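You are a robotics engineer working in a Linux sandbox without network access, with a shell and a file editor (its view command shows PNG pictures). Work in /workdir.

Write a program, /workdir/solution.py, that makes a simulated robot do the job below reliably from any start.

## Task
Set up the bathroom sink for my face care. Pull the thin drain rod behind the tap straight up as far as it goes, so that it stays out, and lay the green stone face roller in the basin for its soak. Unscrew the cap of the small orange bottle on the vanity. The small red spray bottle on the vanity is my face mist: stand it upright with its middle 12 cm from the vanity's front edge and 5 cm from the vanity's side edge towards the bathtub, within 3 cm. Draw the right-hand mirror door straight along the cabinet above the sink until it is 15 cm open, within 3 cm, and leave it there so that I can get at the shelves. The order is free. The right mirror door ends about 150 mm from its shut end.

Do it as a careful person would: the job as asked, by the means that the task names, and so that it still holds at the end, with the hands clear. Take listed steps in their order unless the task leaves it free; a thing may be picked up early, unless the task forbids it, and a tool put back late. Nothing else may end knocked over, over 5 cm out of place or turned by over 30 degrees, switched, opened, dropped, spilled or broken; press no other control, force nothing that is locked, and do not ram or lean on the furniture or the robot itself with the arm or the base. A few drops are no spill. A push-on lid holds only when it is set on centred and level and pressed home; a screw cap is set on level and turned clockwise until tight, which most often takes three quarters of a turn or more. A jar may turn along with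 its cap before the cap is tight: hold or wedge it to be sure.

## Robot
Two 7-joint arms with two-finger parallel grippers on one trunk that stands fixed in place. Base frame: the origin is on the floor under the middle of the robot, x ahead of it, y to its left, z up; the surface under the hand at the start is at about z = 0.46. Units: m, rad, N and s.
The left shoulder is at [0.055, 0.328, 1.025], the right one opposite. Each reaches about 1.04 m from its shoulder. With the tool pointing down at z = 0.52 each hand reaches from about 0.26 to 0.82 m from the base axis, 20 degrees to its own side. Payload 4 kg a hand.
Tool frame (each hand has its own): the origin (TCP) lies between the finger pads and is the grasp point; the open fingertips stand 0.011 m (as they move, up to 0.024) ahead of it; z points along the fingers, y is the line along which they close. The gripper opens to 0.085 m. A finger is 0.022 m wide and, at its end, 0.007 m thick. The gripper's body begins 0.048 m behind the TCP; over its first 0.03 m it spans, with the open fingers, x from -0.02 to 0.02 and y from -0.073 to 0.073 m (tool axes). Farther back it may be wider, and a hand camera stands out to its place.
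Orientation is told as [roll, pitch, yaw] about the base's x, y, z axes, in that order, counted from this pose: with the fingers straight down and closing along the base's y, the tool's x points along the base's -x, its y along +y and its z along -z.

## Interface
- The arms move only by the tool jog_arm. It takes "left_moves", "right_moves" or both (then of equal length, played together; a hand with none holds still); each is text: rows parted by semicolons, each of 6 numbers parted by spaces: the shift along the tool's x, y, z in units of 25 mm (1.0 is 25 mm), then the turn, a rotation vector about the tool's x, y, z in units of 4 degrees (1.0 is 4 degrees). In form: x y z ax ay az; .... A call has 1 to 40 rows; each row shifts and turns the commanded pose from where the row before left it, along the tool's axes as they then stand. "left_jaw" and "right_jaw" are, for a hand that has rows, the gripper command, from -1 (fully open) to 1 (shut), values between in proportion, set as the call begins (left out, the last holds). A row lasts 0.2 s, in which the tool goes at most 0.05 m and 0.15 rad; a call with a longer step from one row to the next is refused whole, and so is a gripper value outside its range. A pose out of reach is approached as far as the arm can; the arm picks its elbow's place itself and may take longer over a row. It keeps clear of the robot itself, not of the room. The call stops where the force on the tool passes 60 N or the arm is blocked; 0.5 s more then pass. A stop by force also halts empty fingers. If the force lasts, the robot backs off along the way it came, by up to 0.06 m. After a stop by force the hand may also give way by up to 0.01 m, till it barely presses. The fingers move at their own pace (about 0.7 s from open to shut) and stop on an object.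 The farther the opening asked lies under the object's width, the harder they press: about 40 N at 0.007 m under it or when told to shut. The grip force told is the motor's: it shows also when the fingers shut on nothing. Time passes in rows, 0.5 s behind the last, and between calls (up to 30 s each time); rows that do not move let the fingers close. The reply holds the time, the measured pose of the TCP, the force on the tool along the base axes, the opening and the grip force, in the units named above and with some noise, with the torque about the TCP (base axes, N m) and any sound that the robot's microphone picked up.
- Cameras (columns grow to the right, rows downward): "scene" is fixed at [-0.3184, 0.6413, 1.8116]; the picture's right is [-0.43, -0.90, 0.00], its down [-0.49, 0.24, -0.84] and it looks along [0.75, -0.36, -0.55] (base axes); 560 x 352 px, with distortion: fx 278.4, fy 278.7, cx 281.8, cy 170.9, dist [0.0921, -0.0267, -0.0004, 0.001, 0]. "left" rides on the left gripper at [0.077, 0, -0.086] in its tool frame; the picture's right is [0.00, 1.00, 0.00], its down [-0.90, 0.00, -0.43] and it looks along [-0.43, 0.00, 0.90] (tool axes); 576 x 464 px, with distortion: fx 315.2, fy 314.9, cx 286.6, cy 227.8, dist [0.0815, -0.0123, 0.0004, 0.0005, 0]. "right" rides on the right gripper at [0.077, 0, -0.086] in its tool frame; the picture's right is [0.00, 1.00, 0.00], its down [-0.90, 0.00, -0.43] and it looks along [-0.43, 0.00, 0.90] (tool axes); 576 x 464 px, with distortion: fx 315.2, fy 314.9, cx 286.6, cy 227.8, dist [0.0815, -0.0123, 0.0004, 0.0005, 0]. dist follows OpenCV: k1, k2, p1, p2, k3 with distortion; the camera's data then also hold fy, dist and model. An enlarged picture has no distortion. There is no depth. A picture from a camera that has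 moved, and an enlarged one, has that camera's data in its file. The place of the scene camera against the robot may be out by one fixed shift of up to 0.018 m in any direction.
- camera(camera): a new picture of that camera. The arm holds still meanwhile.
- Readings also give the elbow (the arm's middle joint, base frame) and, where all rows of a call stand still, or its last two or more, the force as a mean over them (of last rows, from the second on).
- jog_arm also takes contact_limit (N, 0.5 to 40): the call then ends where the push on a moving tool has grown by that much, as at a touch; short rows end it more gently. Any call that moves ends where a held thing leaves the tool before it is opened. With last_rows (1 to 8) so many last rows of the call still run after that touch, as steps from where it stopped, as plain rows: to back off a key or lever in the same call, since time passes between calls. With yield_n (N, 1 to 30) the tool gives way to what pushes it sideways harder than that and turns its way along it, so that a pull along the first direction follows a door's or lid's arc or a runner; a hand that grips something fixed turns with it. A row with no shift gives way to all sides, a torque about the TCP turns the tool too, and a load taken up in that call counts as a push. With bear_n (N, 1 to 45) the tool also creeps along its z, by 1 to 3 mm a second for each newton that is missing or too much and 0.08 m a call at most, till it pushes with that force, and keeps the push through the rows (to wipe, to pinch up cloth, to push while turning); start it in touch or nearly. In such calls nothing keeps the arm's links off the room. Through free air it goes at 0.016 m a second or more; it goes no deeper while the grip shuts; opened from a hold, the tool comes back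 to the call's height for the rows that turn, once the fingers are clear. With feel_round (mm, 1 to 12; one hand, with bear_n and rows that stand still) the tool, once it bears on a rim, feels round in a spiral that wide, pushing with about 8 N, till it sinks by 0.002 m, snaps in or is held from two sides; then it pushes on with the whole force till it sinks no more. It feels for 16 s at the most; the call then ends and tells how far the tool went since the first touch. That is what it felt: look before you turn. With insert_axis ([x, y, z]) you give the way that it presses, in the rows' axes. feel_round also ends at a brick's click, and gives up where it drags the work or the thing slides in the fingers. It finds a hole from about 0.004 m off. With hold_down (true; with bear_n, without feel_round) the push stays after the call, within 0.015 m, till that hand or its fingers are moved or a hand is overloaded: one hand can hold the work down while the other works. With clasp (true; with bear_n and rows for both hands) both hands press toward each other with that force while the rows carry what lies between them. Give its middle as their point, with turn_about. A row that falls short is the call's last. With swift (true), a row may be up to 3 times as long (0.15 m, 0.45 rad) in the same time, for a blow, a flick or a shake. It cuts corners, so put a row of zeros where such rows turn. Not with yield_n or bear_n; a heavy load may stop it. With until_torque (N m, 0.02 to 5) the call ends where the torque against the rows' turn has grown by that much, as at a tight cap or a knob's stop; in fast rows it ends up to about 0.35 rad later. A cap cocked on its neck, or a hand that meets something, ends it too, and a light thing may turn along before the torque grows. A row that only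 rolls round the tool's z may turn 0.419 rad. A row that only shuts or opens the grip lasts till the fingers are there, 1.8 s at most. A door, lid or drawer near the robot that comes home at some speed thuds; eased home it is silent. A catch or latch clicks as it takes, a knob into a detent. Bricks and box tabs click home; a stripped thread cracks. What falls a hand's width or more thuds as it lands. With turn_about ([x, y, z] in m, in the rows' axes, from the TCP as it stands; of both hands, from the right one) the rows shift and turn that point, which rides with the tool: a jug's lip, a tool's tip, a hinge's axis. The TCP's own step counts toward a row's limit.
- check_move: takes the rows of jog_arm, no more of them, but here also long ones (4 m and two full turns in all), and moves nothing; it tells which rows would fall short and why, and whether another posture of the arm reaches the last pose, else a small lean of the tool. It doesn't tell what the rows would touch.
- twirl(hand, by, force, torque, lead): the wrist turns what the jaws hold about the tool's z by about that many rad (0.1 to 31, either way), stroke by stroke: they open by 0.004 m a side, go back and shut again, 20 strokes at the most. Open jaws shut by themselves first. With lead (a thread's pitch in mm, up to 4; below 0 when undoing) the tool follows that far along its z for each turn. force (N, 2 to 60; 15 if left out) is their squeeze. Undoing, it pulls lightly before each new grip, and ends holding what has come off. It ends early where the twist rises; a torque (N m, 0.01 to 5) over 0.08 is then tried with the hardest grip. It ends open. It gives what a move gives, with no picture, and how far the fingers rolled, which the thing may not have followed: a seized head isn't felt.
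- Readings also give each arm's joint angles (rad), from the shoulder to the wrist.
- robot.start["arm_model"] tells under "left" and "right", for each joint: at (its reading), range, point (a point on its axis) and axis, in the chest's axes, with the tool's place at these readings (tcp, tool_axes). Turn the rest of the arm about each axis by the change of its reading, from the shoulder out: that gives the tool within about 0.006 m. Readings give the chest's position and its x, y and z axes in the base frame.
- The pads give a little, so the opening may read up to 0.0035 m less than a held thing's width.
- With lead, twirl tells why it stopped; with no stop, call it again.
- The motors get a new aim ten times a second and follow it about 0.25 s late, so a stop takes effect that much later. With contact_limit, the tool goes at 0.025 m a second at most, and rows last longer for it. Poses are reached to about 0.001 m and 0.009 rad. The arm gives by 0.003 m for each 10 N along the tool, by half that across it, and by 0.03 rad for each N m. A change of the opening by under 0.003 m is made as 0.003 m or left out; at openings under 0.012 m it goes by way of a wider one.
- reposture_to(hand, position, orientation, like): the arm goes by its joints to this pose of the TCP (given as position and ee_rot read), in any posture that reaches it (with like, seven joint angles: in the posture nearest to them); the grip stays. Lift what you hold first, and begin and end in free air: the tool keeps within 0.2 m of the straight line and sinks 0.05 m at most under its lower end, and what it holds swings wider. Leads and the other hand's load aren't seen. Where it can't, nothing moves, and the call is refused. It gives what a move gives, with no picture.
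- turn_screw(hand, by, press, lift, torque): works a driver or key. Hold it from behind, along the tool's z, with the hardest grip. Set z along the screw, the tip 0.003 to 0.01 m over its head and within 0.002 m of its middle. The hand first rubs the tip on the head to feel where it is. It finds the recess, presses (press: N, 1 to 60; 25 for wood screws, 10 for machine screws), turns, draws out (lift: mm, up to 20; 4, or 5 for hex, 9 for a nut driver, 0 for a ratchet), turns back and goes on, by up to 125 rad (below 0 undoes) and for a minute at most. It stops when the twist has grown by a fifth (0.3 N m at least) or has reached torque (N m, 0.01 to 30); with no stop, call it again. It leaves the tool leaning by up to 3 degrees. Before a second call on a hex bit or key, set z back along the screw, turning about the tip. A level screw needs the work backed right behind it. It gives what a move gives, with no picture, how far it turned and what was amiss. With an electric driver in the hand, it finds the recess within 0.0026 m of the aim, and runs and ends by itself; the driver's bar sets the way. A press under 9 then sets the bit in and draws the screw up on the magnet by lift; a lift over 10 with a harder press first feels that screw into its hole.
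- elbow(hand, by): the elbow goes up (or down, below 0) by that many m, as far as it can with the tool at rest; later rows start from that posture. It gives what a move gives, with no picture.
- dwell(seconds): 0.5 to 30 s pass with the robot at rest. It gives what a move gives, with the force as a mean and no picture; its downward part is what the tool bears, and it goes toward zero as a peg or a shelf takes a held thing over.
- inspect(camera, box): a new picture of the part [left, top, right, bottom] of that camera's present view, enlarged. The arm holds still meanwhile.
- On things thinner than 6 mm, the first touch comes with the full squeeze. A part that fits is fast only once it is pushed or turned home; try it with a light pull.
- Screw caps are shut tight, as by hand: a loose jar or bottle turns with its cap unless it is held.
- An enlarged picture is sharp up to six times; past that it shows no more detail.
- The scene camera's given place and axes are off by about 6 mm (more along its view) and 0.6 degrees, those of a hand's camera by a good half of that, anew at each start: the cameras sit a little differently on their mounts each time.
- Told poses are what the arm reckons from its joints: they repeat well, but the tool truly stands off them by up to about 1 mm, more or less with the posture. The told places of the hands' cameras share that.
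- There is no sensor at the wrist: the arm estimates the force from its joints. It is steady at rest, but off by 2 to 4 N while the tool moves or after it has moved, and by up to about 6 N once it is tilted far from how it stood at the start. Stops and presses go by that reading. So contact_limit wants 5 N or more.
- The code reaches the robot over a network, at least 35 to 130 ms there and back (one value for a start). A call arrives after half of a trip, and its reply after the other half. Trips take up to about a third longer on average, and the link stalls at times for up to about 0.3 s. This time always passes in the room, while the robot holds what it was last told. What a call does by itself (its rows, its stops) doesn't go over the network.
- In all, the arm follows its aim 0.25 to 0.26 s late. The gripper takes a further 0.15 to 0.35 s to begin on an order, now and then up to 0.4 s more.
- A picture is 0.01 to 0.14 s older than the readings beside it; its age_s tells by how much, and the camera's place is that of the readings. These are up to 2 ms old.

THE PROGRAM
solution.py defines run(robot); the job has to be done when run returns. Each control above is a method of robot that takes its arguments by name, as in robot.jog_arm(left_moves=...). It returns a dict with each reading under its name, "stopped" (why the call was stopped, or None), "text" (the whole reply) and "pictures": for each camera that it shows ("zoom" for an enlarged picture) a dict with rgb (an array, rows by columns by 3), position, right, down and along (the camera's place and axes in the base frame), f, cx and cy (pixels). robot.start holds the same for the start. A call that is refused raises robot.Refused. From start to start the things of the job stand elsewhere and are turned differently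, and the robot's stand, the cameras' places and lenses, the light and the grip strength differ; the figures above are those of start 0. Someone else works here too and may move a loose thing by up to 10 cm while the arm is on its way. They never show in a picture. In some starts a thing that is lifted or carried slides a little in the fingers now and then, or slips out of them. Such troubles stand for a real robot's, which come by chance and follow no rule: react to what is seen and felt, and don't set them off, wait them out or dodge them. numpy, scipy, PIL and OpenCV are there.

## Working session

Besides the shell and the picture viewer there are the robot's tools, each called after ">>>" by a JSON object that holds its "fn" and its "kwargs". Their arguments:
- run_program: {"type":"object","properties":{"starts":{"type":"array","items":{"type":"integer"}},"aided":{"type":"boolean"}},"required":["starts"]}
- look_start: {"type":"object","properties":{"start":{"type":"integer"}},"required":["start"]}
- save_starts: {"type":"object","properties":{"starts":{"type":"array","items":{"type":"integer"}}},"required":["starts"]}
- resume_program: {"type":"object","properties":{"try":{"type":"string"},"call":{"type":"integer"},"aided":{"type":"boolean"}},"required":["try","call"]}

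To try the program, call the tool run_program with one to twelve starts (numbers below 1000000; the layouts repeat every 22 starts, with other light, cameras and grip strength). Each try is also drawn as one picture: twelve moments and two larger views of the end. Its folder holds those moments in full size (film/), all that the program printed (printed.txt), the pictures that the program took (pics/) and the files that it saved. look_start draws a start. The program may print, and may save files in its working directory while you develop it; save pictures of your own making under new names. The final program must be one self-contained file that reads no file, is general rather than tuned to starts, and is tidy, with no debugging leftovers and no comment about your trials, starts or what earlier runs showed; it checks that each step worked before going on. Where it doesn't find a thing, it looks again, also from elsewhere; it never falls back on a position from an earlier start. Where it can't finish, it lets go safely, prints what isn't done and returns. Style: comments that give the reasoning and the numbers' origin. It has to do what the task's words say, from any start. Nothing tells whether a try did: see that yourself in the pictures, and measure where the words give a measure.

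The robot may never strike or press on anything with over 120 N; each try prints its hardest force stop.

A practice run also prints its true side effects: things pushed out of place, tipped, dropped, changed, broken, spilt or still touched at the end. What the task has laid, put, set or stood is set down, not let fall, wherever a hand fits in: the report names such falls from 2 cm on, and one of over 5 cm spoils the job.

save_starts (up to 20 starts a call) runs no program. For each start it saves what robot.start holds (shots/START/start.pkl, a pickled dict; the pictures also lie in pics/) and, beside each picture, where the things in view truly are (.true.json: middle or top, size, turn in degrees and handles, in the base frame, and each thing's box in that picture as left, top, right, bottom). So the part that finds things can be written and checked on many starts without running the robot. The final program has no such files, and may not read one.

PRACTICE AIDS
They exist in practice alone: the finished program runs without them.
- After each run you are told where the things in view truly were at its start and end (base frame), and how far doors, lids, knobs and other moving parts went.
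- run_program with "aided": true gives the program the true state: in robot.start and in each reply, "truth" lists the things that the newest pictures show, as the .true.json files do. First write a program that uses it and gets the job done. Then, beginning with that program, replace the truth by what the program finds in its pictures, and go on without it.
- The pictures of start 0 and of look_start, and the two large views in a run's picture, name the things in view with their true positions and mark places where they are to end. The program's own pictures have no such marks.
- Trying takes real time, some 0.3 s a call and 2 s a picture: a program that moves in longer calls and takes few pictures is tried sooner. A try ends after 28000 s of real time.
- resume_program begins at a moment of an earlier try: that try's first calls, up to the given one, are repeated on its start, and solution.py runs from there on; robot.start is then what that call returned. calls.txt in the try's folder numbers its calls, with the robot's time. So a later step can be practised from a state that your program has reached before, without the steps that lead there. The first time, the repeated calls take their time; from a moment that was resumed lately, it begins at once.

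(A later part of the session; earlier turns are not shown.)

```bash
cd /workdir && cat src/c_see.py
```

```text
# ---------------------------------------------------------------- seeing ----

class View:
    """A picture with its lens and the camera's place in the base frame."""

    def __init__(self, picture):
        self.focal = np.array([picture["f"], picture.get("fy", picture["f"])])
        self.centre = np.array([picture["cx"], picture["cy"]])
        self.dist = np.zeros(5) if picture.get("dist") is None else np.array(picture["dist"])
        rgb = np.asarray(picture["rgb"], np.float32) / 255
        self.rgb = cv2.GaussianBlur(rgb, (0, 0), 0.7)       # against the grain
        self.grey = self.rgb.mean(axis=2)
        self.place = np.asarray(picture["position"], float)
        self.axes = np.column_stack([picture[k] for k in ("right", "down", "along")])
        self.mount = np.zeros(6)    # the camera's shift and turn on its mount
        self.frame = np.eye(4)      # the frame in which points are given

    @property
    def eye(self):
        """The camera's place in the frame in which points are given."""
        return moved(np.linalg.inv(self.frame), self.place)

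    def pixels(self, points, frame=None, mount=None):
        """Where points show; those behind the camera go far outside the picture."""
        frame = self.frame if frame is None else frame
        mount = self.mount if mount is None else mount
        seen = (moved(frame, points) - self.place) @ self.axes - mount[:3]
        seen = seen @ Rotation.from_rotvec(mount[3:]).as_matrix()
        flat = np.clip(seen[..., :2] / np.maximum(seen[..., 2:], 1e-6), -30, 30)
        k1, k2, p1, p2, k3 = self.dist
        # The lens's polynomial holds only as far as the picture's corners.
        square = np.minimum((flat ** 2).sum(axis=-1, keepdims=True), 1.5)
        scale = 1 + square * (k1 + square * (k2 + square * k3)) + 2 * flat @ [[p2], [p1]]
        return (flat * scale + square * [p2, p1]) * self.focal + self.centre

    def looks_down_on(self, points):
        """Which points of the top are seen so near and steep that a pixel spans under 0.003."""
        offset = self.eye - points
        return (offset ** 2).sum(axis=-1) < 0.003 * self.focal[0] * offset[..., 2]

    def from_above(self, field, xs, ys, height):
        """A field of the picture laid out on a level grid; NaN where not in view."""
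        grid = np.stack(np.meshgrid(xs, ys, [height], indexing="ij"), axis=-1)[:, :, 0]
        spots = self.pixels(grid).astype(np.float32)
        return cv2.remap(field.astype(np.float32), spots, None, cv2.INTER_LINEAR,
                         borderValue=np.nan)


def ramp(value, low, high):
    """0 at low, 1 at high, straight between them."""
    return np.clip((value - low) / (high - low), 0, 1)


def sample(field, spots):
    return map_coordinates(field, [spots[..., 1], spots[..., 0]], order=1, cval=np.nan)


def trace_edges(field, corners, sides, reach):
    """Find the field's steepest fall within reach pixels of an outline.

    sides lists pairs of corners, with the inside on the right of each as the
    picture shows it; None takes the corners' convex hull.  Returns for each
    point found its two corners, its share between them, the outward normal
    and the place; and the number of points that were in view.
    """
    if sides is None:
        hull = cv2.convexHull(corners.astype(np.float32), returnPoints=False).ravel()
        sides = np.column_stack([hull, np.roll(hull, -1)])
    first, second = np.asarray(sides).T
    along = corners[second] - corners[first]
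    length = np.maximum(np.linalg.norm(along, axis=1), 1e-6)
    ends = np.cumsum(length)
    marks = np.arange(0.5, ends[-1], max(1.5, ends[-1] / 400))
    k = np.searchsorted(ends, marks)
    share = (1 - (ends[k] - marks) / length[k])[:, None]
    normal = along[k][:, ::-1] * [1, -1] / length[k, None]
    base = corners[first[k]] + share * along[k]
    steps = np.arange(-reach - 1.5, reach + 1.6, 0.5)
    profile = sample(field, base[:, None] + steps[:, None] * normal[:, None])
    in_view = np.isfinite(profile).all(axis=1)
    fall = np.nan_to_num(profile[:, :-4] - profile[:, 4:])      # over two pixels
    peak = fall[:, 1:-1].argmax(axis=1) + 1
    before, at, after = (fall[np.arange(len(k)), peak + d] for d in (-1, 0, 1))
    between = np.clip((after - before) / np.maximum(2 * (2 * at - before - after), 1e-6), -1, 1)
    place = base + (steps[peak + 2] + 0.5 * between)[:, None] * normal
    good = in_view & (at > 0.1)     # the grain's falls stay under 0.05
    return (first[k][good], second[k][good], share[good], normal[good], place[good]), in_view.sum()


def fit_outlines(outlines, guess, spread, reaches=(8, 4, 2.5)):
    """Fit parameters so that a model's outlines lie on the pictures' edges.

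    outlines(parameters) lists (field, corners, sides) as trace_edges takes them;
    spread is how far each parameter may be from the guess.  Returns the
    parameters and the part of the visible outline that lies on an edge.
    """
    guess, spread = np.asarray(guess, float), np.asarray(spread, float)
    change = np.zeros(len(guess))
    for reach in reaches:
        traced = [trace_edges(*outline, reach) for outline in outlines(guess + change * spread)]

        def misses(trial):
            return np.concatenate([((place - px[i] * (1 - t) - px[j] * t) * normal).sum(axis=1)
                                   for ((i, j, t, normal, place), _), (_, px, _)
                                   in zip(traced, outlines(guess + trial * spread))])

        def costs(trial):
            """Misses far beyond the scale belong to other edges and count little (Cauchy's loss)."""
            scale = max(1.0, reach / 4)
            scaled = misses(trial) / scale
            # Neighbouring points err alike, so the guess counts double against them.
            return np.r_[np.sign(scaled) * np.sqrt(np.log1p(scaled ** 2)) * scale, 2 * trial]

        change = least_squares(costs, change).x
    on_edge = (np.abs(misses(change)) < 1.5).sum()
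    return guess + change * spread, on_edge / max(sum(count for _, count in traced), 30)


def find_vanity(views):
    """The vanity's frame to a few cm, and how well it matches (0 to 1).

    Its top is a bright, warm rectangle with darker things beyond its front and
    side edges.  That pattern is tried at every place and turn on a 1 cm grid.
    """
    cell = 0.01
    xs, ys = np.arange(-0.5, 1.7, cell), np.arange(-1.5, 1.5, cell)
    maps = []
    for view in views:
        red, green, blue = view.rgb.transpose(2, 0, 1)
        warmth = (red - blue) / (red + blue + 0.05)
        bright = view.grey / max(np.percentile(view.grey, 97), 0.3)
        cream = ramp(bright, 0.5, 0.8) * ramp(warmth, 0.0, 0.04) * ramp(warmth, 0.45, 0.3)
        maps.append(np.nan_to_num(view.from_above(cream, xs, ys, TOP)))
    cream = np.max(maps, axis=0)    # what one camera has hidden, another may see
    near = np.stack(np.meshgrid(*2 * [np.arange(-50, 51) * cell], indexing="ij"), axis=-1)
    best = (-1.0, None)
    for turn in np.radians(np.arange(-180, 180, 3)):
        axes = about_z(turn)[:2, :2]
        x, y = np.moveaxis(near @ axes, -1, 0)
        beyond = np.maximum.reduce([FRONT - x, RACK_SIDE - y, y - TUB_SIDE])
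        free = x < 0.08     # bottles and the tap stand farther back
        inside = (free & (beyond < 0)) * (1.0 + 2.0 * (beyond > -0.06))
        outside = free & (beyond > 0) & (beyond < 0.07)
        score = cv2.filter2D(cream, -1, inside / inside.sum() - outside / outside.sum(),
                             borderType=cv2.BORDER_CONSTANT)
        robot_x = -(xs[:, None] * axes[0, 0] + ys[None, :] * axes[1, 0])
        score[robot_x > FRONT - 0.1] = -1       # the robot stands before the front edge
        i, j = np.unravel_index(score.argmax(), score.shape)
        if score[i, j] > best[0]:
            best = (score[i, j], np.array([xs[i], ys[j], turn]))
    return best[1], best[0]


def finger_outlines(view, tool, width, mount):
    """The outlines of the two finger pads, which are dark before a bright ground.

    tool is the hand's pose in the base frame.  A pad is 0.022 wide and 0.007
    thick; the sides stop 0.002 short of its rounded corners.
    """
    tip, face = tip_lead(width), width / 2
    corners = np.array([(0.0107, face + 0.006, tip - 0.0003), (0.0107, face + 0.001, tip - 0.0003),
                        (0.009, face, tip), (-0.009, face, tip),
                        (-0.011, face, tip - 0.003), (-0.011, face, tip - 0.025)])
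    sides = np.array([(0, 1), (2, 3), (4, 5)])
    return [(-view.grey, view.pixels(corners * [1, sign, 1], tool, mount), sides[:, ::-sign])
            for sign in (-1, 1)]


def top_outline(view, frame, mount):
    """The side and front edges of the vanity's top, as far as no bottles hide them."""
    corners = np.array([(0.08, RACK_SIDE, TOP), (FRONT, RACK_SIDE, TOP),
                        (FRONT, TUB_SIDE, TOP), (0.0, TUB_SIDE, TOP)])
    # In short pieces, since the lens bends straight edges.
    points = np.vstack([np.linspace(a, b, 16, endpoint=False) for a, b in zip(corners, corners[1:])])
    return view.grey, view.pixels(points, frame, mount), [(k, k + 1) for k in range(47)]


# A hand camera sits off its told place by some 3 mm and 0.35 degrees in all.
MOUNT_SPREAD = np.array(3 * [0.003] + 3 * [0.004])


def fit_mount(view, tool, width):
    """A hand camera's shift on its mount, from where the fingers show."""
    return fit_outlines(lambda mount: finger_outlines(view, tool, width, mount),
                        np.zeros(6), MOUNT_SPREAD, reaches=(20, 8, 3))


def fit_vanity(shots, place, mount):
    """The vanity's place and the camera's mount together, from views of one hand.

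    shots lists (view, tool, width).  Views from two sides tell the camera's turn
    on its mount from the vanity's place; the fingers tell its shift.
    """
    place, _ = fit_outlines(
        lambda p: [top_outline(view, level_pose(*p), mount) for view, _, _ in shots],
        place, (0.03, 0.03, 0.1), reaches=(35, 15, 6))

    def outlines(p):
        return [outline for view, tool, width in shots for outline in
                [top_outline(view, level_pose(*p[:3]), p[3:])]
                + finger_outlines(view, tool, width, p[3:])]

    both, share = fit_outlines(outlines, np.r_[place, mount], np.r_[0.01, 0.01, 0.02, MOUNT_SPREAD],
                               reaches=(5, 3))
    return both[:3], both[3:], share


def colour_field(view, colour):
    """How much each pixel has a thing's colour (0 to 1), whatever the light."""
    hue, saturation, value = cv2.cvtColor(view.rgb, cv2.COLOR_RGB2HSV).transpose(2, 0, 1)
    middle, half, pale, full = COLOURS[colour]
    off = np.abs((hue - middle + 180) % 360 - 180)
    return ramp(off, 1.5 * half, half) * ramp(saturation, pale, full) * ramp(value, 0.06, 0.14)


# Hue and its half width in degrees; the saturation from which it counts, and fully.
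COLOURS = {"orange": (20, 6, 0.4, 0.65), "red": (2, 11, 0.3, 0.55), "green": (135, 40, 0.06, 0.18)}


def round_points(foot, outline):
    """Points on the rings of an upright round thing."""
    angles = np.linspace(0, 2 * np.pi, 24, endpoint=False)
    ring = np.column_stack([np.cos(angles), np.sin(angles), 0 * angles])
    return np.concatenate([foot + radius * ring + height * UP for radius, height in outline])


def top_grid(cell):
    """A grid over the vanity's top: its x values, y values and points."""
    xs = np.arange(FRONT - 0.03, BACK, cell)
    ys = np.arange(RACK_SIDE - 0.03, TUB_SIDE + 0.03, cell)
    return xs, ys, np.stack(np.meshgrid(xs, ys, [TOP], indexing="ij"), axis=-1)[:, :, 0]


def edge_room(points):
    """How far points lie inside the top's front and side edges."""
    x, y = np.asarray(points)[..., 0], np.asarray(points)[..., 1]
    return np.minimum.reduce([x - FRONT, y - RACK_SIDE, TUB_SIDE - y])


def may_lie_at(points, around, size):
    """Which points of the top a loose thing may cover, whose ends lie size from its middle.

    They are free of the fixtures and the standing clutter and, if the thing was last
    seen around a point, not much farther from it than the 0.1 m that someone may move it.
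    """
    result = edge_room(points) > -size / 3
    if around is not None:
        result &= np.linalg.norm((points - around)[..., :2], axis=-1) < 0.13 + size
    above = points[result] + 0.01 * UP
    result[result] = (0.005 if size else 0.012) < np.minimum(
        box_distances(above, np.array(list(ROOM_BOXES.values()))).min(axis=-1),
        cylinder_distances(above, np.array(list(ROOM_CYLINDERS.values()))).min(axis=-1))
    return result


def bottle_candidates(views, fields, around):
    """Up to three places on the top that have the colour at a bottle's upper part and none beside it."""
    grid = top_grid(0.004)[2]
    grid = grid[may_lie_at(grid, around, 0.0) & (basin_radius(grid) > 0.9)]
    scores = []
    for view, field in zip(views, fields):
        towards = (view.eye - grid) * [1, 1, 0]
        towards /= np.maximum(np.linalg.norm(towards, axis=-1, keepdims=True), 1e-6)

        def mean(radius, angles, heights):
            """The field's mean on rings round the axis; angle 0 faces the camera."""
            return np.mean([sample(field, view.pixels(
                grid + radius * towards @ about_z(np.radians(angle)) + height * UP))
                for angle in angles for height in heights], axis=0)

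        scores.append(view.looks_down_on(grid) * np.nan_to_num(
            mean(0.014, (-80, -40, 0, 40, 80), (0.035, 0.055, 0.062)) - mean(0.004, (-90, 90), (0.085,)) / 2
            - mean(0.024, (-90, 90, -135, 135, 180), (0.062,))))
    score, places = np.max(scores, axis=0), []
    while len(places) < 3 and score.max(initial=0) > 0.25:
        places.append(grid[score.argmax()])
        score[np.linalg.norm(grid - places[-1], axis=1) < 0.025] = 0
    return places


def bottle_parts(view, field, foot, head):
    """The field's values on a rim round a bottle's shoulder, on its body, its shoulder and its head."""
    rim = [(radius + 0.005, height) for radius, height in BOTTLE_SHOULDER]
    hulls = [cv2.convexHull(np.float32(view.pixels(round_points(foot, part))))
             for part in (rim, BOTTLE_BODY, BOTTLE_SHOULDER, head)]
    low, high = (np.clip(end(np.vstack(hulls), axis=(0, 1)).astype(int) + spare, 0, field.shape[::-1])
                 for end, spare in ((np.min, 0), (np.max, 2)))
    field = field[low[1]:high[1], low[0]:high[0]]
    parts = np.zeros(field.shape, np.uint8)
    for number, hull in enumerate(hulls if field.size else [], 1):     # each hides those before it
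        cv2.fillConvexPoly(parts, np.int32(16 * (hull - low)), number, shift=4)
    return [field[parts == number] for number in range(1, 5)]


def find_bottle(views, colour, head, around=None):
    """The pose at the foot of the small upright bottle of that colour, or None.

    The bottle's shoulder always shows in full colour, while labels and gleams make
    the body pale in places.  So its outline is shifted till it takes in the most
    colour, with pale pixels counting against it on the shoulder alone.
    """
    fields, found = [colour_field(view, colour) for view in views], []
    bare = head is BOTTLE_NECK      # the neck has the bottle's colour; the other heads are white

    def gain(foot):
        parts = [bottle_parts(view, field, foot, head) for view, field in zip(views, fields)]
        return sum(0.5 * (body - 0.15).sum() + (shoulder - 0.5).sum() + bare * (top - 0.3).sum()
                   for _, body, shoulder, top in parts)

    for foot in bottle_candidates(views, fields, around):
        # The depth is the least sure, so the steps go along and across the line of sight.
        sight = about_z(np.radians(heading_of(foot - views[0].eye)))
        steps = np.array(list(product((0, -1.5, 1.5), (0, -1, 1), (0,)))) @ sight.T
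        for size in 2 * [0.004] + 2 * [0.002] + [0.001, 0.001, 0.0005]:
            foot = max(foot + size * steps, key=gain)
        if not may_lie_at(foot[None], None, 0.0)[0]:
            continue
        for view, field in zip(views, fields):
            rim, body, shoulder, top = (part.mean() if len(part) > 10 else np.nan
                                        for part in bottle_parts(view, field, foot, head))
            if DEBUG > 1: print('   bottle', colour, foot.round(3), np.round([rim, body, shoulder, top], 2))
            found.append((shoulder - rim - (0 if bare else top), foot))
    match, foot = max((entry for entry in found if entry[0] > 0.58), key=lambda entry: entry[0], default=(0, None))
    if DEBUG: find_bottle.match = match
    return pose(foot, np.eye(3)) if match else None


def find_roller(views, height=TOP, around=None):
    """The pose under the roller's middle, with x towards its head, or None.

    It shows as a green bar with a gap, the brass yoke, behind its wider end.
    height is that of the surface on which it is thought to lie.
    """
    cell = 0.0015
    xs, ys, grid = top_grid(cell)
    allowed = may_lie_at(grid, around, ROLLER_LENGTH / 2)
    found = []
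    # Leaving out dark green parts the stone from the bath mat, but loses it in the hand's shadow.
    for view, darkest in product(views, (0.1, 0.25)):
        field = colour_field(view, "green") * (view.rgb[..., 1] > darkest)
        green = allowed & (view.from_above(field, xs, ys, height + 0.007) > 0.5)
        green = cv2.morphologyEx(green.astype(np.uint8), cv2.MORPH_OPEN, np.ones((3, 3), np.uint8))
        count, labels = cv2.connectedComponents(cv2.dilate(green, np.ones((21, 21), np.uint8)))
        for label in range(1, count):
            points = grid[(labels == label) & (green > 0)][:, :2]
            if not 0.0006 < len(points) * cell ** 2 < 0.0022:      # the stone covers 0.0012
                continue
            middle = points.mean(axis=0)
            axes = np.linalg.svd(points - middle, full_matrices=False)[2]
            along, across = ((points - middle) @ axes.T).T
            low, high = along.min(), along.max()
            # The head is 0.028 wide and the handle's end 0.009.
            flare = np.ptp(across[along > high - 0.02]) - np.ptp(across[along < low + 0.02])
            misfit = abs(high - low - ROLLER_LENGTH)
            if DEBUG > 1: print('   roller', round(high - low, 3), round(np.ptp(across), 3), round(len(points) * cell ** 2, 5), round(flare, 4))
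            if misfit < 0.02 and np.ptp(across) < 0.045 and abs(flare) > 0.006:
                turn = np.arctan2(axes[0, 1], axes[0, 0]) + (0 if flare > 0 else np.pi)
                found.append((misfit, pose(np.r_[middle + (low + high) / 2 * axes[0], height],
                                           about_z(turn))))
    return min(found, key=lambda entry: entry[0])[1] if found else None


def find_upright_bar(view, near, size, sign, reach):
    """The y of an upright bar, or None.

    It is looked for within reach on either side of near, as a strip of that size
    (width, height) that is brighter (sign 1) or darker (-1) than both its sides.
    """
    width, height = size
    ys, zs = np.arange(-reach, reach, 0.0005), np.linspace(-height / 2, height / 2, 20)
    grid = near + np.stack(np.meshgrid([0.0], ys, zs, indexing="ij"), axis=-1)[0]

    def light(offsets):
        return sign * np.log(0.05 + np.mean(
            [sample(view.grey, view.pixels(grid + [0.0, offset, 0.0])) for offset in offsets], axis=0))

    inner, outer = np.linspace(0, 0.35 * width, 4), width / 2 + np.linspace(0.0007, 0.003, 4)
    contrast = np.minimum(*(light(side * inner) - light(side * outer) for side in (-1, 1)))
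    score = np.nan_to_num(contrast).clip(-0.4, 0.4).mean(axis=1)
    if DEBUG: print('   bar', round(score.max(), 3), 'at', round(ys[score.argmax()] * 1000, 1), 'rival', round(score[np.abs(ys - ys[score.argmax()]) > 0.006].max(), 3))
    return near[1] + ys[score.argmax()] if score.max() > 0.06 else None
```

```bash
cd /workdir && cat src/d_plan.py src/e_move.py
```

```text
# -------------------------------------------------------------- planning ----

FULL_OPENING = 0.085
CAMERA_IN_TOOL = np.array([0.077, 0.0, -0.086])
CAMERA_DIP = 25.5       # degrees by which a hand camera looks towards its fingers
FREE_MARGIN = 0.025     # clearance on the way from one piece of work to the next
JOINT_MARGIN = 0.12     # kept from the joints' ends, where the arm leaves its line
ELBOW_LEAN = 0.9        # reposture_to finds a posture only with the elbow so near its highest
LINK_SLACK = 0.02       # added to the links' radii: the arm picks its elbow's place
# Spheres on the upper arm and on the forearm: share of the link's length, radius.
UPPER_ARM = np.array([(0.0, 0.065), (0.25, 0.055), (0.5, 0.05), (0.75, 0.055), (1.0, 0.07)])
FOREARM = np.array([(0.25, 0.055), (0.5, 0.045), (0.75, 0.045), (1.0, 0.055)])
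LINKS = len(UPPER_ARM) + len(FOREARM)
PADS = slice(LINKS, LINKS + 12)     # the hand's first spheres are its finger pads
SAFE_HEIGHT = TOP + 0.13            # above the small things, wherever they stand


def tip_lead(width):
    """How far the fingertips stand ahead of the TCP: they swing on 0.057 m links."""
    return np.sqrt(0.0571 ** 2 - (width / 2 - 0.0049) ** 2) - 0.032


def hand_spheres(width):
    """Spheres (x, y, z, radius; tool frame) that fill out a hand, from its side views."""
    tip, face = tip_lead(width), width / 2
    knuckle = np.array([0.0, 0.052 + 0.06 * width, -0.068 - 0.15 * width, 0.015])
    heel = np.array([0.0, face + 0.018, tip - 0.049, 0.015])
    finger = [(x, face + 0.0035, tip - 0.004, 0.004) for x in (-0.007, 0.007)]
    finger += [(x, face + 0.007, tip - back, 0.0075) for x in (-0.004, 0.004)
               for back in (0.013, 0.028)]
    finger += [(x, 0.7 * face + 0.011, tip - 0.062, 0.009) for x in (-0.012, 0.012)]
    finger += [heel, (heel + knuckle) / 2, knuckle,
               (0.0, 0.018, -0.071, 0.023),         # palm
               (-0.044, 0.008, -0.095, 0.012),      # connector box
               (0.06, 0.03, -0.153, 0.018)]         # the wrist's sensor bar
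    middle = [(0.0, 0.0, -0.069, 0.022), (0.06, 0.0, -0.153, 0.018),
              (0.083, 0.0, -0.1, 0.018), (0.055, 0.0, -0.113, 0.01)]        # camera, its stalk
    middle += [(0.0, 0.0, -back, 0.04) for back in (0.125, 0.155, 0.185, 0.22, 0.255)]
    pairs = np.array(finger)[:, None] * [(1, 1, 1, 1), (1, -1, 1, 1)]
    return np.vstack([pairs.reshape(-1, 4), middle])


class Arm:
    """Kinematics of one arm for many postures at once, in the frame of `root`."""

    def __init__(self, model, root):
        self.root = root
        self.rest = np.array(model["at"])
        self.low, self.high = np.array(model["range"]).T
        self.points = np.array(model["point"])
        self.axes = np.array(model["axis"])
        self.axes /= np.linalg.norm(self.axes, axis=1, keepdims=True)
        self.crosses = np.cross(np.eye(3), self.axes[:, None])
        tool_axes = Rotation.from_matrix(np.transpose(model["tool_axes"])).as_matrix()
        self.tool = pose(model["tcp"], tool_axes)

    @property
    def shoulder(self):
        return moved(self.root, self.points[1])

    def forward(self, joints):
        """The tool's poses, and a point on each joint's axis with that axis."""
        angles = (np.atleast_2d(joints) - self.rest)[..., None, None]
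        turns = (np.eye(3) + np.sin(angles) * self.crosses
                 + (1 - np.cos(angles)) * (self.crosses @ self.crosses))
        turn, shift = self.root[None, :3, :3], self.root[None, :3, 3]
        points, axes = np.empty((2, len(angles), 7, 3))
        for k in range(7):
            points[:, k], axes[:, k] = turn @ self.points[k] + shift, turn @ self.axes[k]
            turn = turn @ turns[:, k]
            shift = points[:, k] - turn @ self.points[k]
        motion = np.tile(np.eye(4), (len(angles), 1, 1))
        motion[:, :3, :3], motion[:, :3, 3] = turn, shift
        return motion @ self.tool, points, axes

    def follow(self, joints, targets, rounds, damping=1e-4):
        """Go to the targets by least joint motion, which is how the real arm moves.

        Returns the postures and whether each has arrived.
        """
        for remaining in range(rounds, -1, -1):
            tools, points, axes = self.forward(joints)
            shift, turn = gap_between(tools, targets)
            miss = np.concatenate([shift, 0.3 * turn], axis=1)      # 0.3 m: wrist to TCP
            if not remaining:
                return joints, np.linalg.norm(miss, axis=1) < 0.002
            rates = np.concatenate([np.cross(axes, tools[:, None, :3, 3] - points), 0.3 * axes], 2)
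            gram = np.swapaxes(rates, 1, 2) @ rates + damping * np.eye(6)
            step = (rates @ np.linalg.solve(gram, miss[..., None]))[..., 0]
            joints = joints + step / np.maximum(1, np.abs(step).max(axis=1, keepdims=True) / 0.6)

    def solve(self, targets, rng, tries):
        """Postures for the targets from random beginnings, and each one's target."""
        wrists = targets[:, :3, 3] - 0.31 * targets[:, :3, 2]
        span = np.linalg.norm(wrists - self.shoulder, axis=1)
        # The links are 0.42 and 0.314 m long and the elbow bends by 2.53 at most.
        index = np.repeat(np.flatnonzero((span > 0.25) & (span < 0.735)), tries)
        joints = rng.uniform(self.low, self.high, (len(index), 7))
        if not len(index):
            return joints, index
        joints[:, 3] = 1.5
        joints, _ = self.follow(joints, targets[index], 12, damping=3e-3)
        joints, arrived = self.follow(joints, targets[index], 4)
        joints = (joints + np.pi) % (2 * np.pi) - np.pi
        good = (arrived & (self.joint_room(joints) > JOINT_MARGIN)
                & (self.elbow_lean(joints) < ELBOW_LEAN))
        return joints[good], index[good]

    def elbow_lean(self, joints):
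        """The elbow's angle from the top of its circle round the line from shoulder to wrist."""
        points = self.forward(joints)[1]
        line = points[:, 5] - points[:, 1]
        actual, highest = np.cross(line, points[:, 3] - points[:, 1]), np.cross(line, UP)
        return np.arctan2(np.linalg.norm(np.cross(actual, highest), axis=1),
                          (actual * highest).sum(axis=1))

    def joint_room(self, joints):
        """How far the postures are from a joint's end or from the stretched arm."""
        room = np.minimum(joints - self.low, self.high - joints).min(axis=-1)
        return np.minimum(room, joints[..., 3] - 0.3)

    def spheres(self, joints, width):
        """Middles and radii of the spheres that fill out arm and hand."""
        tools, points, _ = self.forward(joints)
        shoulder, elbow, wrist = (points[:, k, None] for k in (1, 3, 5))
        hand = hand_spheres(width)
        middles = np.concatenate([
            shoulder + UPPER_ARM[:, :1] * (elbow - shoulder),
            elbow + FOREARM[:, :1] * (wrist - elbow),
            hand[:, :3] @ np.swapaxes(tools[:, :3, :3], 1, 2) + tools[:, None, :3, 3]], axis=1)
        return middles, np.concatenate([UPPER_ARM[:, 1], FOREARM[:, 1], hand[:, 3]])


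def sphere_gaps(middles, others, other_radii):
    """Each middle's distance from the nearest of the other spheres."""
    squares = ((middles ** 2).sum(-1)[..., None] + (others ** 2).sum(-1)[..., None, :]
               - 2 * middles @ np.swapaxes(others, -1, -2))
    return (np.sqrt(np.maximum(squares, 0)) - other_radii).min(axis=-1)


# A way to do a piece of work: the postures at the script's first and last pose.
Choice = namedtuple("Choice", "cost hand first last script legs")


def cheapest_first(choices):
    return sorted(choices, key=lambda choice: choice.cost)


class Planner:
    """Picks postures and ways that keep an arm clear of the room and of the robot."""

    def __init__(self, start):
        self.chest = pose(start["chest position"], np.transpose(start["chest axes"]))
        self.arms = {hand: Arm(start["arm_model"][hand], self.chest) for hand in HANDS}
        self.frame = np.eye(4)
        self.things = {}        # name of a loose thing -> its cylinders
        self.stands = {}        # hand -> its arm's joints and its opening
        self.rng = np.random.default_rng(0)

    def set_frame(self, frame):
        self.frame = frame
        for arm in self.arms.values():
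            arm.root = np.linalg.inv(frame) @ self.chest

    def room_distance(self, points, ignore=()):
        """Distance of points from all in the room but the names in ignore."""
        boxes = [box for name, box in ROOM_BOXES.items() if name not in ignore]
        cylinders = list(ROOM_CYLINDERS.values())
        cylinders += [part for name, parts in self.things.items() if name not in ignore
                      for part in parts]
        points = np.asarray(points, np.float32)
        distance = np.minimum(box_distances(points, np.float32(boxes)).min(axis=-1),
                              cylinder_distances(points, np.float32(cylinders)).min(axis=-1))
        return distance if "vanity" in ignore else np.minimum(distance, vanity_distance(points))

    def clearance(self, hand, joints, width, touch=(), ignore=()):
        """The least gap between the arm and anything else, for each posture.

        The finger pads may come near what touch names; what ignore names is left out.
        """
        arm, upper, wrist = self.arms[hand], slice(len(UPPER_ARM)), slice(LINKS - 1, None)
        middles, radii = arm.spheres(joints, width)
        gaps = self.room_distance(middles, ignore)
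        if touch:
            gaps[:, PADS] = self.room_distance(middles[:, PADS], ignore + touch)
        other = other_hand(hand)
        gaps = np.minimum.reduce([
            gaps, box_distances(moved(self.frame, middles), BODY_BOXES).min(axis=-1),
            sphere_gaps(middles, *self.arms[other].spheres(*self.stands[other]))])
        # The hand can fold back on its own upper arm and on the post under the shoulder.
        post = np.array([(*arm.shoulder[:2], 0.06, 0.0, arm.shoulder[2])])
        gaps[:, wrist] = np.minimum.reduce([
            gaps[:, wrist], cylinder_distances(middles[:, wrist], post)[..., 0],
            sphere_gaps(middles[:, wrist], middles[:, upper], radii[upper])])
        gaps[:, :LINKS] -= LINK_SLACK
        return (gaps - radii)[:, 1:].min(axis=1)        # the shoulder can't move

    def play(self, hand, firsts, scripts, costs, legs, least):
        """Play scripts (rows of poses) from postures; returns those that stay clear as choices.

        legs gives clearance()'s opening, touch and ignore from each pose to the next.
        Tight gaps and joints near their ends add to the costs.
        """
        arm, joints, kept = self.arms[hand], firsts, np.arange(len(firsts))
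        clear, room = np.full((2, len(firsts)), np.inf)
        for k, leg in enumerate(legs):
            if not len(kept):
                break
            for between in straight_way(scripts[:, k], scripts[:, k + 1], 0.015, 0.15):
                after, arrived = arm.follow(joints, between[kept], 2)
                clear = np.minimum(clear, self.clearance(hand, after, *leg))
                room = np.minimum(room, arm.joint_room(after))
                # A leap of a joint in one step means that the way passes a singularity.
                good = (arrived & (clear > least) & (room > JOINT_MARGIN)
                        & (np.abs(after - joints).max(axis=1) < 0.3))
                joints, kept, clear, room = after[good], kept[good], clear[good], room[good]
                if not len(kept):
                    break
        tight = 2 * ramp(clear, least + 0.012, least) + 2 * ramp(room, 0.4, JOINT_MARGIN)
        return [Choice(costs[k] + extra, hand, firsts[k], last, scripts[k], legs)
                for k, extra, last in zip(kept, tight, joints)]

    def rank(self, hand, options, legs, least=0.002):
        """Rank options, each a script of poses and a cost, for one hand.

        Returns the choices that stay clear, the cheapest first.  Joint travel and a
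        leaning elbow add to the cost.
        """
        if not options:
            return []
        arm, (now, _) = self.arms[hand], self.stands[hand]
        scripts = np.array([script for script, _ in options])
        joints, index = arm.solve(scripts[:, 0], self.rng,
                                  int(np.clip(6000 // len(options), 24, 200)))
        # Of postures that are nearly alike, one is enough.
        _, unique = np.unique(np.column_stack([index, np.round(joints / 0.7)]), axis=0,
                              return_index=True)
        joints, index = joints[unique], index[unique]
        travel = np.abs(joints - now)
        costs = (np.array([cost for _, cost in options])[index] + ramp(arm.elbow_lean(joints), 0.5, 1.3)
                 + 0.1 * travel.max(axis=1, initial=0) + 0.03 * travel.sum(axis=1))
        order, ranked = np.argsort(costs), []
        for batch in (order[k:k + 400] for k in range(0, len(order), 400)):
            # The costs only rise from batch to batch, so a cheap choice can't be beaten.
            if ranked and ranked[0].cost < costs[batch[0]]:
                break
            batch = batch[self.clearance(hand, joints[batch], legs[0][0]) > 0.01]
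            ranked = cheapest_first(ranked + self.play(
                hand, joints[batch], scripts[index[batch]], costs[batch], legs, least))
        return ranked

    def rank_from_here(self, hand, options, legs, least=0.002):
        """Like rank, for scripts that go on from the arm's present posture."""
        if not options:
            return []
        now, _ = self.stands[hand]
        here = self.arms[hand].forward(now)[0][0]
        return cheapest_first(self.play(
            hand, np.tile(now, (len(options), 1)), np.array([[here, *script] for script, _ in options]),
            np.array([cost for _, cost in options]), legs, least))

    def find_way(self, hand, goal, width):
        """Postures that lead clear of everything to the goal (RRT-connect), or None."""
        arm, (start, _) = self.arms[hand], self.stands[hand]
        ends = np.array([start, goal])

        def margins(joints):
            """The clearance, the TCP's distance from the loose things' layer, the elbow's room."""
            layer = np.array([(FRONT, BACK, RACK_SIDE, TUB_SIDE, 0.0, SAFE_HEIGHT)])
            return np.column_stack([self.clearance(hand, joints, width),
                                    box_distances(arm.forward(joints)[0][:, :3, 3], layer),
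                                    ELBOW_LEAN + 0.1 - arm.elbow_lean(joints)])

        at_ends = margins(ends) - [0.003, 0.01, 0.1]

        def clear_part(a, b):
            """The last posture that can be reached going straight from a to b."""
            way = np.linspace(a, b, 2 + int(np.abs(b - a).sum() / 0.06))
            # Near its ends the way may be as tight as they are.
            away = np.linalg.norm(way[:, None] - ends, axis=2)[..., None]
            needed = at_ends + away * [0.04, 0.08, 0.2]
            blocked = (margins(way) < np.minimum(needed.min(axis=1), FREE_MARGIN)).any(axis=1)
            return way[max(blocked.argmax() - 2, 0)] if blocked.any() else b

        def grow(tree, target):
            """Add the way from the tree's nearest posture towards the target."""
            near = min(tree, key=lambda way: np.abs(way[-1] - target).sum())
            tree.append(near + [clear_part(near[-1], target)])
            return tree[-1]

        trees, way = ([[start]], [[goal]]), None
        if clear_part(start, goal) is goal:
            return [goal]
        for attempt in range(1200):
            side = attempt % 2
            target = start + self.rng.random() * (goal - start)
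            target = target + self.rng.normal(0, 0.4 + attempt / 400, 7)
            here = grow(trees[side], np.clip(target, arm.low + 0.2, arm.high - 0.2))
            there = grow(trees[1 - side], here[-1])
            if there[-1] is here[-1]:
                way = (here + there[-2::-1])[::-1 if side else 1]
                break
        if way is None:
            return None
        for _ in range(40):     # cut corners between points picked along the way
            i, j = sorted(self.rng.choice(len(way) - 1, 2, replace=len(way) < 3))
            a, b = (way[k] + self.rng.random() * (way[k + 1] - way[k]) for k in (i, j))
            if i < j and clear_part(a, b) is b:
                way = way[:i + 1] + [a, b] + way[j + 1:]
        short = [0]
        while short[-1] < len(way) - 1:
            i = short[-1]
            short.append(next(j for j in range(len(way) - 1, i, -1)
                              if j == i + 1 or clear_part(way[i], way[j]) is way[j]))
        return [way[k] for k in short[1:]]


def other_hand(hand):
    return HANDS[1 - HANDS.index(hand)]


# ---------------------------------------------------------------- moving ----

ZERO_TURN = np.diag([-1.0, 1.0, -1.0])      # the tool's axes where ee_rot reads zero
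ROW_SHIFT, ROW_TURN = 0.025, np.radians(4)  # the units of jog_arm's rows


def told_angles(tool):
    """Roll, pitch and yaw as ee_rot reads them; sound at a pitch of 90 degrees, too."""
    turn = tool[:3, :3] @ ZERO_TURN
    yaw = np.arctan2(turn[1, 0], turn[0, 0])
    rest = about_z(-yaw) @ turn
    return np.array([np.arctan2(-rest[1, 2], rest[1, 1]), np.arctan2(-rest[2, 0], rest[0, 0]), yaw])


class Trouble(Exception):
    """A step didn't work out; the message tells what was seen or felt."""


class Hands:
    """Moves the arms to poses in the vanity's frame and keeps the last readings."""

    def __init__(self, robot):
        self.robot = robot
        self.planner = Planner(robot.start)
        self.mounts = {hand: np.zeros(6) for hand in HANDS}
        self.aims = {}      # commanded poses, base frame: the rows count from these
        self.note(robot.start)
        for hand in HANDS:
            self.resync(hand)

    def note(self, reply):
        self.reading = reply
        for hand in HANDS:
            self.planner.stands[hand] = (np.array(reply[f"{hand}_joint angles"]), self.width(hand))
        return reply["stopped"]

    def width(self, hand):
        return self.reading[f"{hand}_grip_width"]

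    def force(self, hand):
        return np.array(self.reading[f"{hand}_force"]) @ self.planner.frame[:3, :3]

    def in_base(self, hand):
        turn = Rotation.from_euler("xyz", self.reading[f"{hand}_ee_rot"]).as_matrix()
        return pose(self.reading[f"{hand}_position"], turn @ ZERO_TURN)

    def tool(self, hand):
        """The tool's measured pose."""
        return np.linalg.inv(self.planner.frame) @ self.in_base(hand)

    def aim(self, hand):
        """The tool's commanded pose."""
        return np.linalg.inv(self.planner.frame) @ self.aims[hand]

    def resync(self, hand):
        self.aims[hand] = self.in_base(hand)

    def look(self, hand):
        """A new picture of a hand's camera."""
        reply = self.robot.camera(camera=hand)
        if DEBUG: self.last_truth = reply.get("truth") or []
        view = View(reply["pictures"][hand])
        view.frame, view.mount = self.planner.frame, self.mounts[hand]
        return view

    def jog(self, hand, targets, speed=0.1, **options):
        """Go straight from pose to pose; returns why the arm stopped early, or None."""
        rows, last = [], self.aims[hand]
        for target in targets:
            # A row lasts 0.2 s and may turn by 0.15.
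            for step in straight_way(last, self.planner.frame @ target, speed * 0.2, 0.12):
                shift, turn = gap_between(last, step)
                row = np.r_[shift @ last[:3, :3] / ROW_SHIFT, turn @ last[:3, :3] / ROW_TURN]
                rows.append(" ".join(f"{value:.4f}" for value in row))
                last = step
        for k in range(0, len(rows), 40):
            stopped = self.note(self.robot.jog_arm(
                **{f"{hand}_moves": "; ".join(rows[k:k + 40])}, **options))
            if stopped:
                self.resync(hand)
                return stopped
        self.aims[hand] = last
        return None

    def line(self, hand, *targets, speed=0.1, **options):
        """Like jog, for ways on which nothing should stop the hand."""
        stopped = self.jog(hand, targets, speed, **options)
        miss = np.linalg.norm(self.tool(hand)[:3, 3] - targets[-1][:3, 3])
        if stopped or miss > 0.008:
            self.resync(hand)
            raise Trouble(f"the {hand} hand ended {miss * 1000:.0f} mm off its aim ({stopped})")

    def grip(self, hand, width):
        """Ask for an opening, wait for the fingers and return the opening they reach."""
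        jaw = float(np.clip(1 - 2 * width / FULL_OPENING, -1, 1))
        for rows in (1, 2):
            self.note(self.robot.jog_arm(**{f"{hand}_moves": "; ".join(rows * ["0 0 0 0 0 0"]),
                                            f"{hand}_jaw": jaw}))
        return self.width(hand)

    def take(self, hand, thickness, what):
        """Shut the fingers on something.  The pads give and so may it, by 0.006 together."""
        width = self.grip(hand, 0.0)
        if DEBUG: print('take', what, hand, width, self.force(hand), self.tool(hand)[:3, 2], self.tool(hand)[:3, 0])
        if not max(thickness - 0.006, thickness * 0.6) < width < thickness + 0.004:
            raise Trouble(f"the fingers shut to {width * 1000:.0f} mm, which isn't the {what}")

    def ease(self, hand):
        """Take the arm's spring off what the hand presses or pulls on."""
        self.jog(hand, [self.tool(hand)], speed=0.05)

    def raise_elbow(self, hand):
        """Bring an elbow that leans far to the top of its circle, where reposture_to can work from."""
        if self.planner.arms[hand].elbow_lean(self.planner.stands[hand][0]) > 0.6:
            with suppress(self.robot.Refused):
                self.note(self.robot.elbow(hand=hand, by=0.15))
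            self.resync(hand)
            if DEBUG: print('elbow', hand, self.planner.stands[hand][0], self.planner.arms[hand].elbow_lean(self.planner.stands[hand][0]))

    def reposture(self, hand, goal):
        """Go straight in joint space; returns whether the arm kept to that way."""
        start = self.planner.stands[hand][0]
        way = np.linspace(start, goal, 61)
        tools = self.planner.frame @ self.planner.arms[hand].forward(way)[0]
        places, done, longest = tools[:, :3, 3], 0, 1.3
        while done < 60:
            # In pieces, since reposture_to keeps the tool near the straight line.
            end = next(end for end in range(60, done, -1)
                       if np.abs(way[end] - way[done]).max() < longest and np.abs(
                           np.linspace(places[done], places[end], end + 1 - done)
                           - places[done:end + 1]).max() < 0.035)
            try:
                stopped = self.note(self.robot.reposture_to(
                    hand=hand, position=places[end].tolist(),
                    orientation=told_angles(tools[end]).tolist(), like=way[end].tolist()))
            except self.robot.Refused:
                if DEBUG: import sys; print('   REFUSED', hand, way[done], way[end], sys.exc_info()[1])
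                longest = np.abs(way[end] - way[done]).max() / 2
                if longest > 0.15:
                    continue
                # On so short a piece the tool's straight line is as good as the joints'.
                longest = 1.3
                stopped = self.jog(hand, [np.linalg.inv(self.planner.frame) @ tools[end]])
            if stopped:
                self.resync(hand)
                raise Trouble(f"the {hand} arm was stopped on its way ({stopped})")
            if DEBUG and np.abs(self.planner.stands[hand][0] - way[end]).max() > 0.2: print('   REPOSTURE', hand, 'from', way[done], 'like', way[end], 'got', self.planner.stands[hand][0])
            self.aims[hand], done = tools[end], end
            if np.abs(self.planner.stands[hand][0] - way[end]).max() > 0.3:
                return False
        return True

    def travel(self, choices, width):
        """Go to the first pose of the best choice that can be reached, and return that choice."""
        planner = self.planner
        for choice in islice(cycle(cheapest_first(choices)[:4]), 8):
            hand = choice.hand
            way = planner.find_way(hand, choice.first, max(width, self.width(hand)))
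            # The arm ends only near the posture asked for, so the script is tried once more.
            if (way is not None and all(self.reposture(hand, posture) for posture in way)
                    and planner.rank_from_here(hand, [(choice.script[1:], 0.0)], choice.legs, 0.0)):
                if abs(width - self.width(hand)) > 0.003:
                    self.grip(hand, width)
                return choice
            if DEBUG: print('   TRAVEL again', way is None)
        raise Trouble("no clear way leads there" if choices else "no clear posture reaches it")

    def settle(self, hand, target, speed=0.05):
        """Go to a pose through free air, and again while the tool stands beside it.

        Slow rows fall short by a millimetre or two, so each go counts from the measured pose.
        """
        for _ in range(3):
            self.resync(hand)
            self.line(hand, target, speed=speed)
            if np.linalg.norm(target[:3, 3] - self.tool(hand)[:3, 3]) < 0.001:
                break
        self.resync(hand)

    def lower(self, hand, target):
        """Go down slowly until something bears the hand; returns whether it did.

        The stop takes effect 0.25 s late, which at 0.01 m/s adds some 8 N.
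        """
        return self.jog(hand, [target], speed=0.01, contact_limit=5) is not None
```

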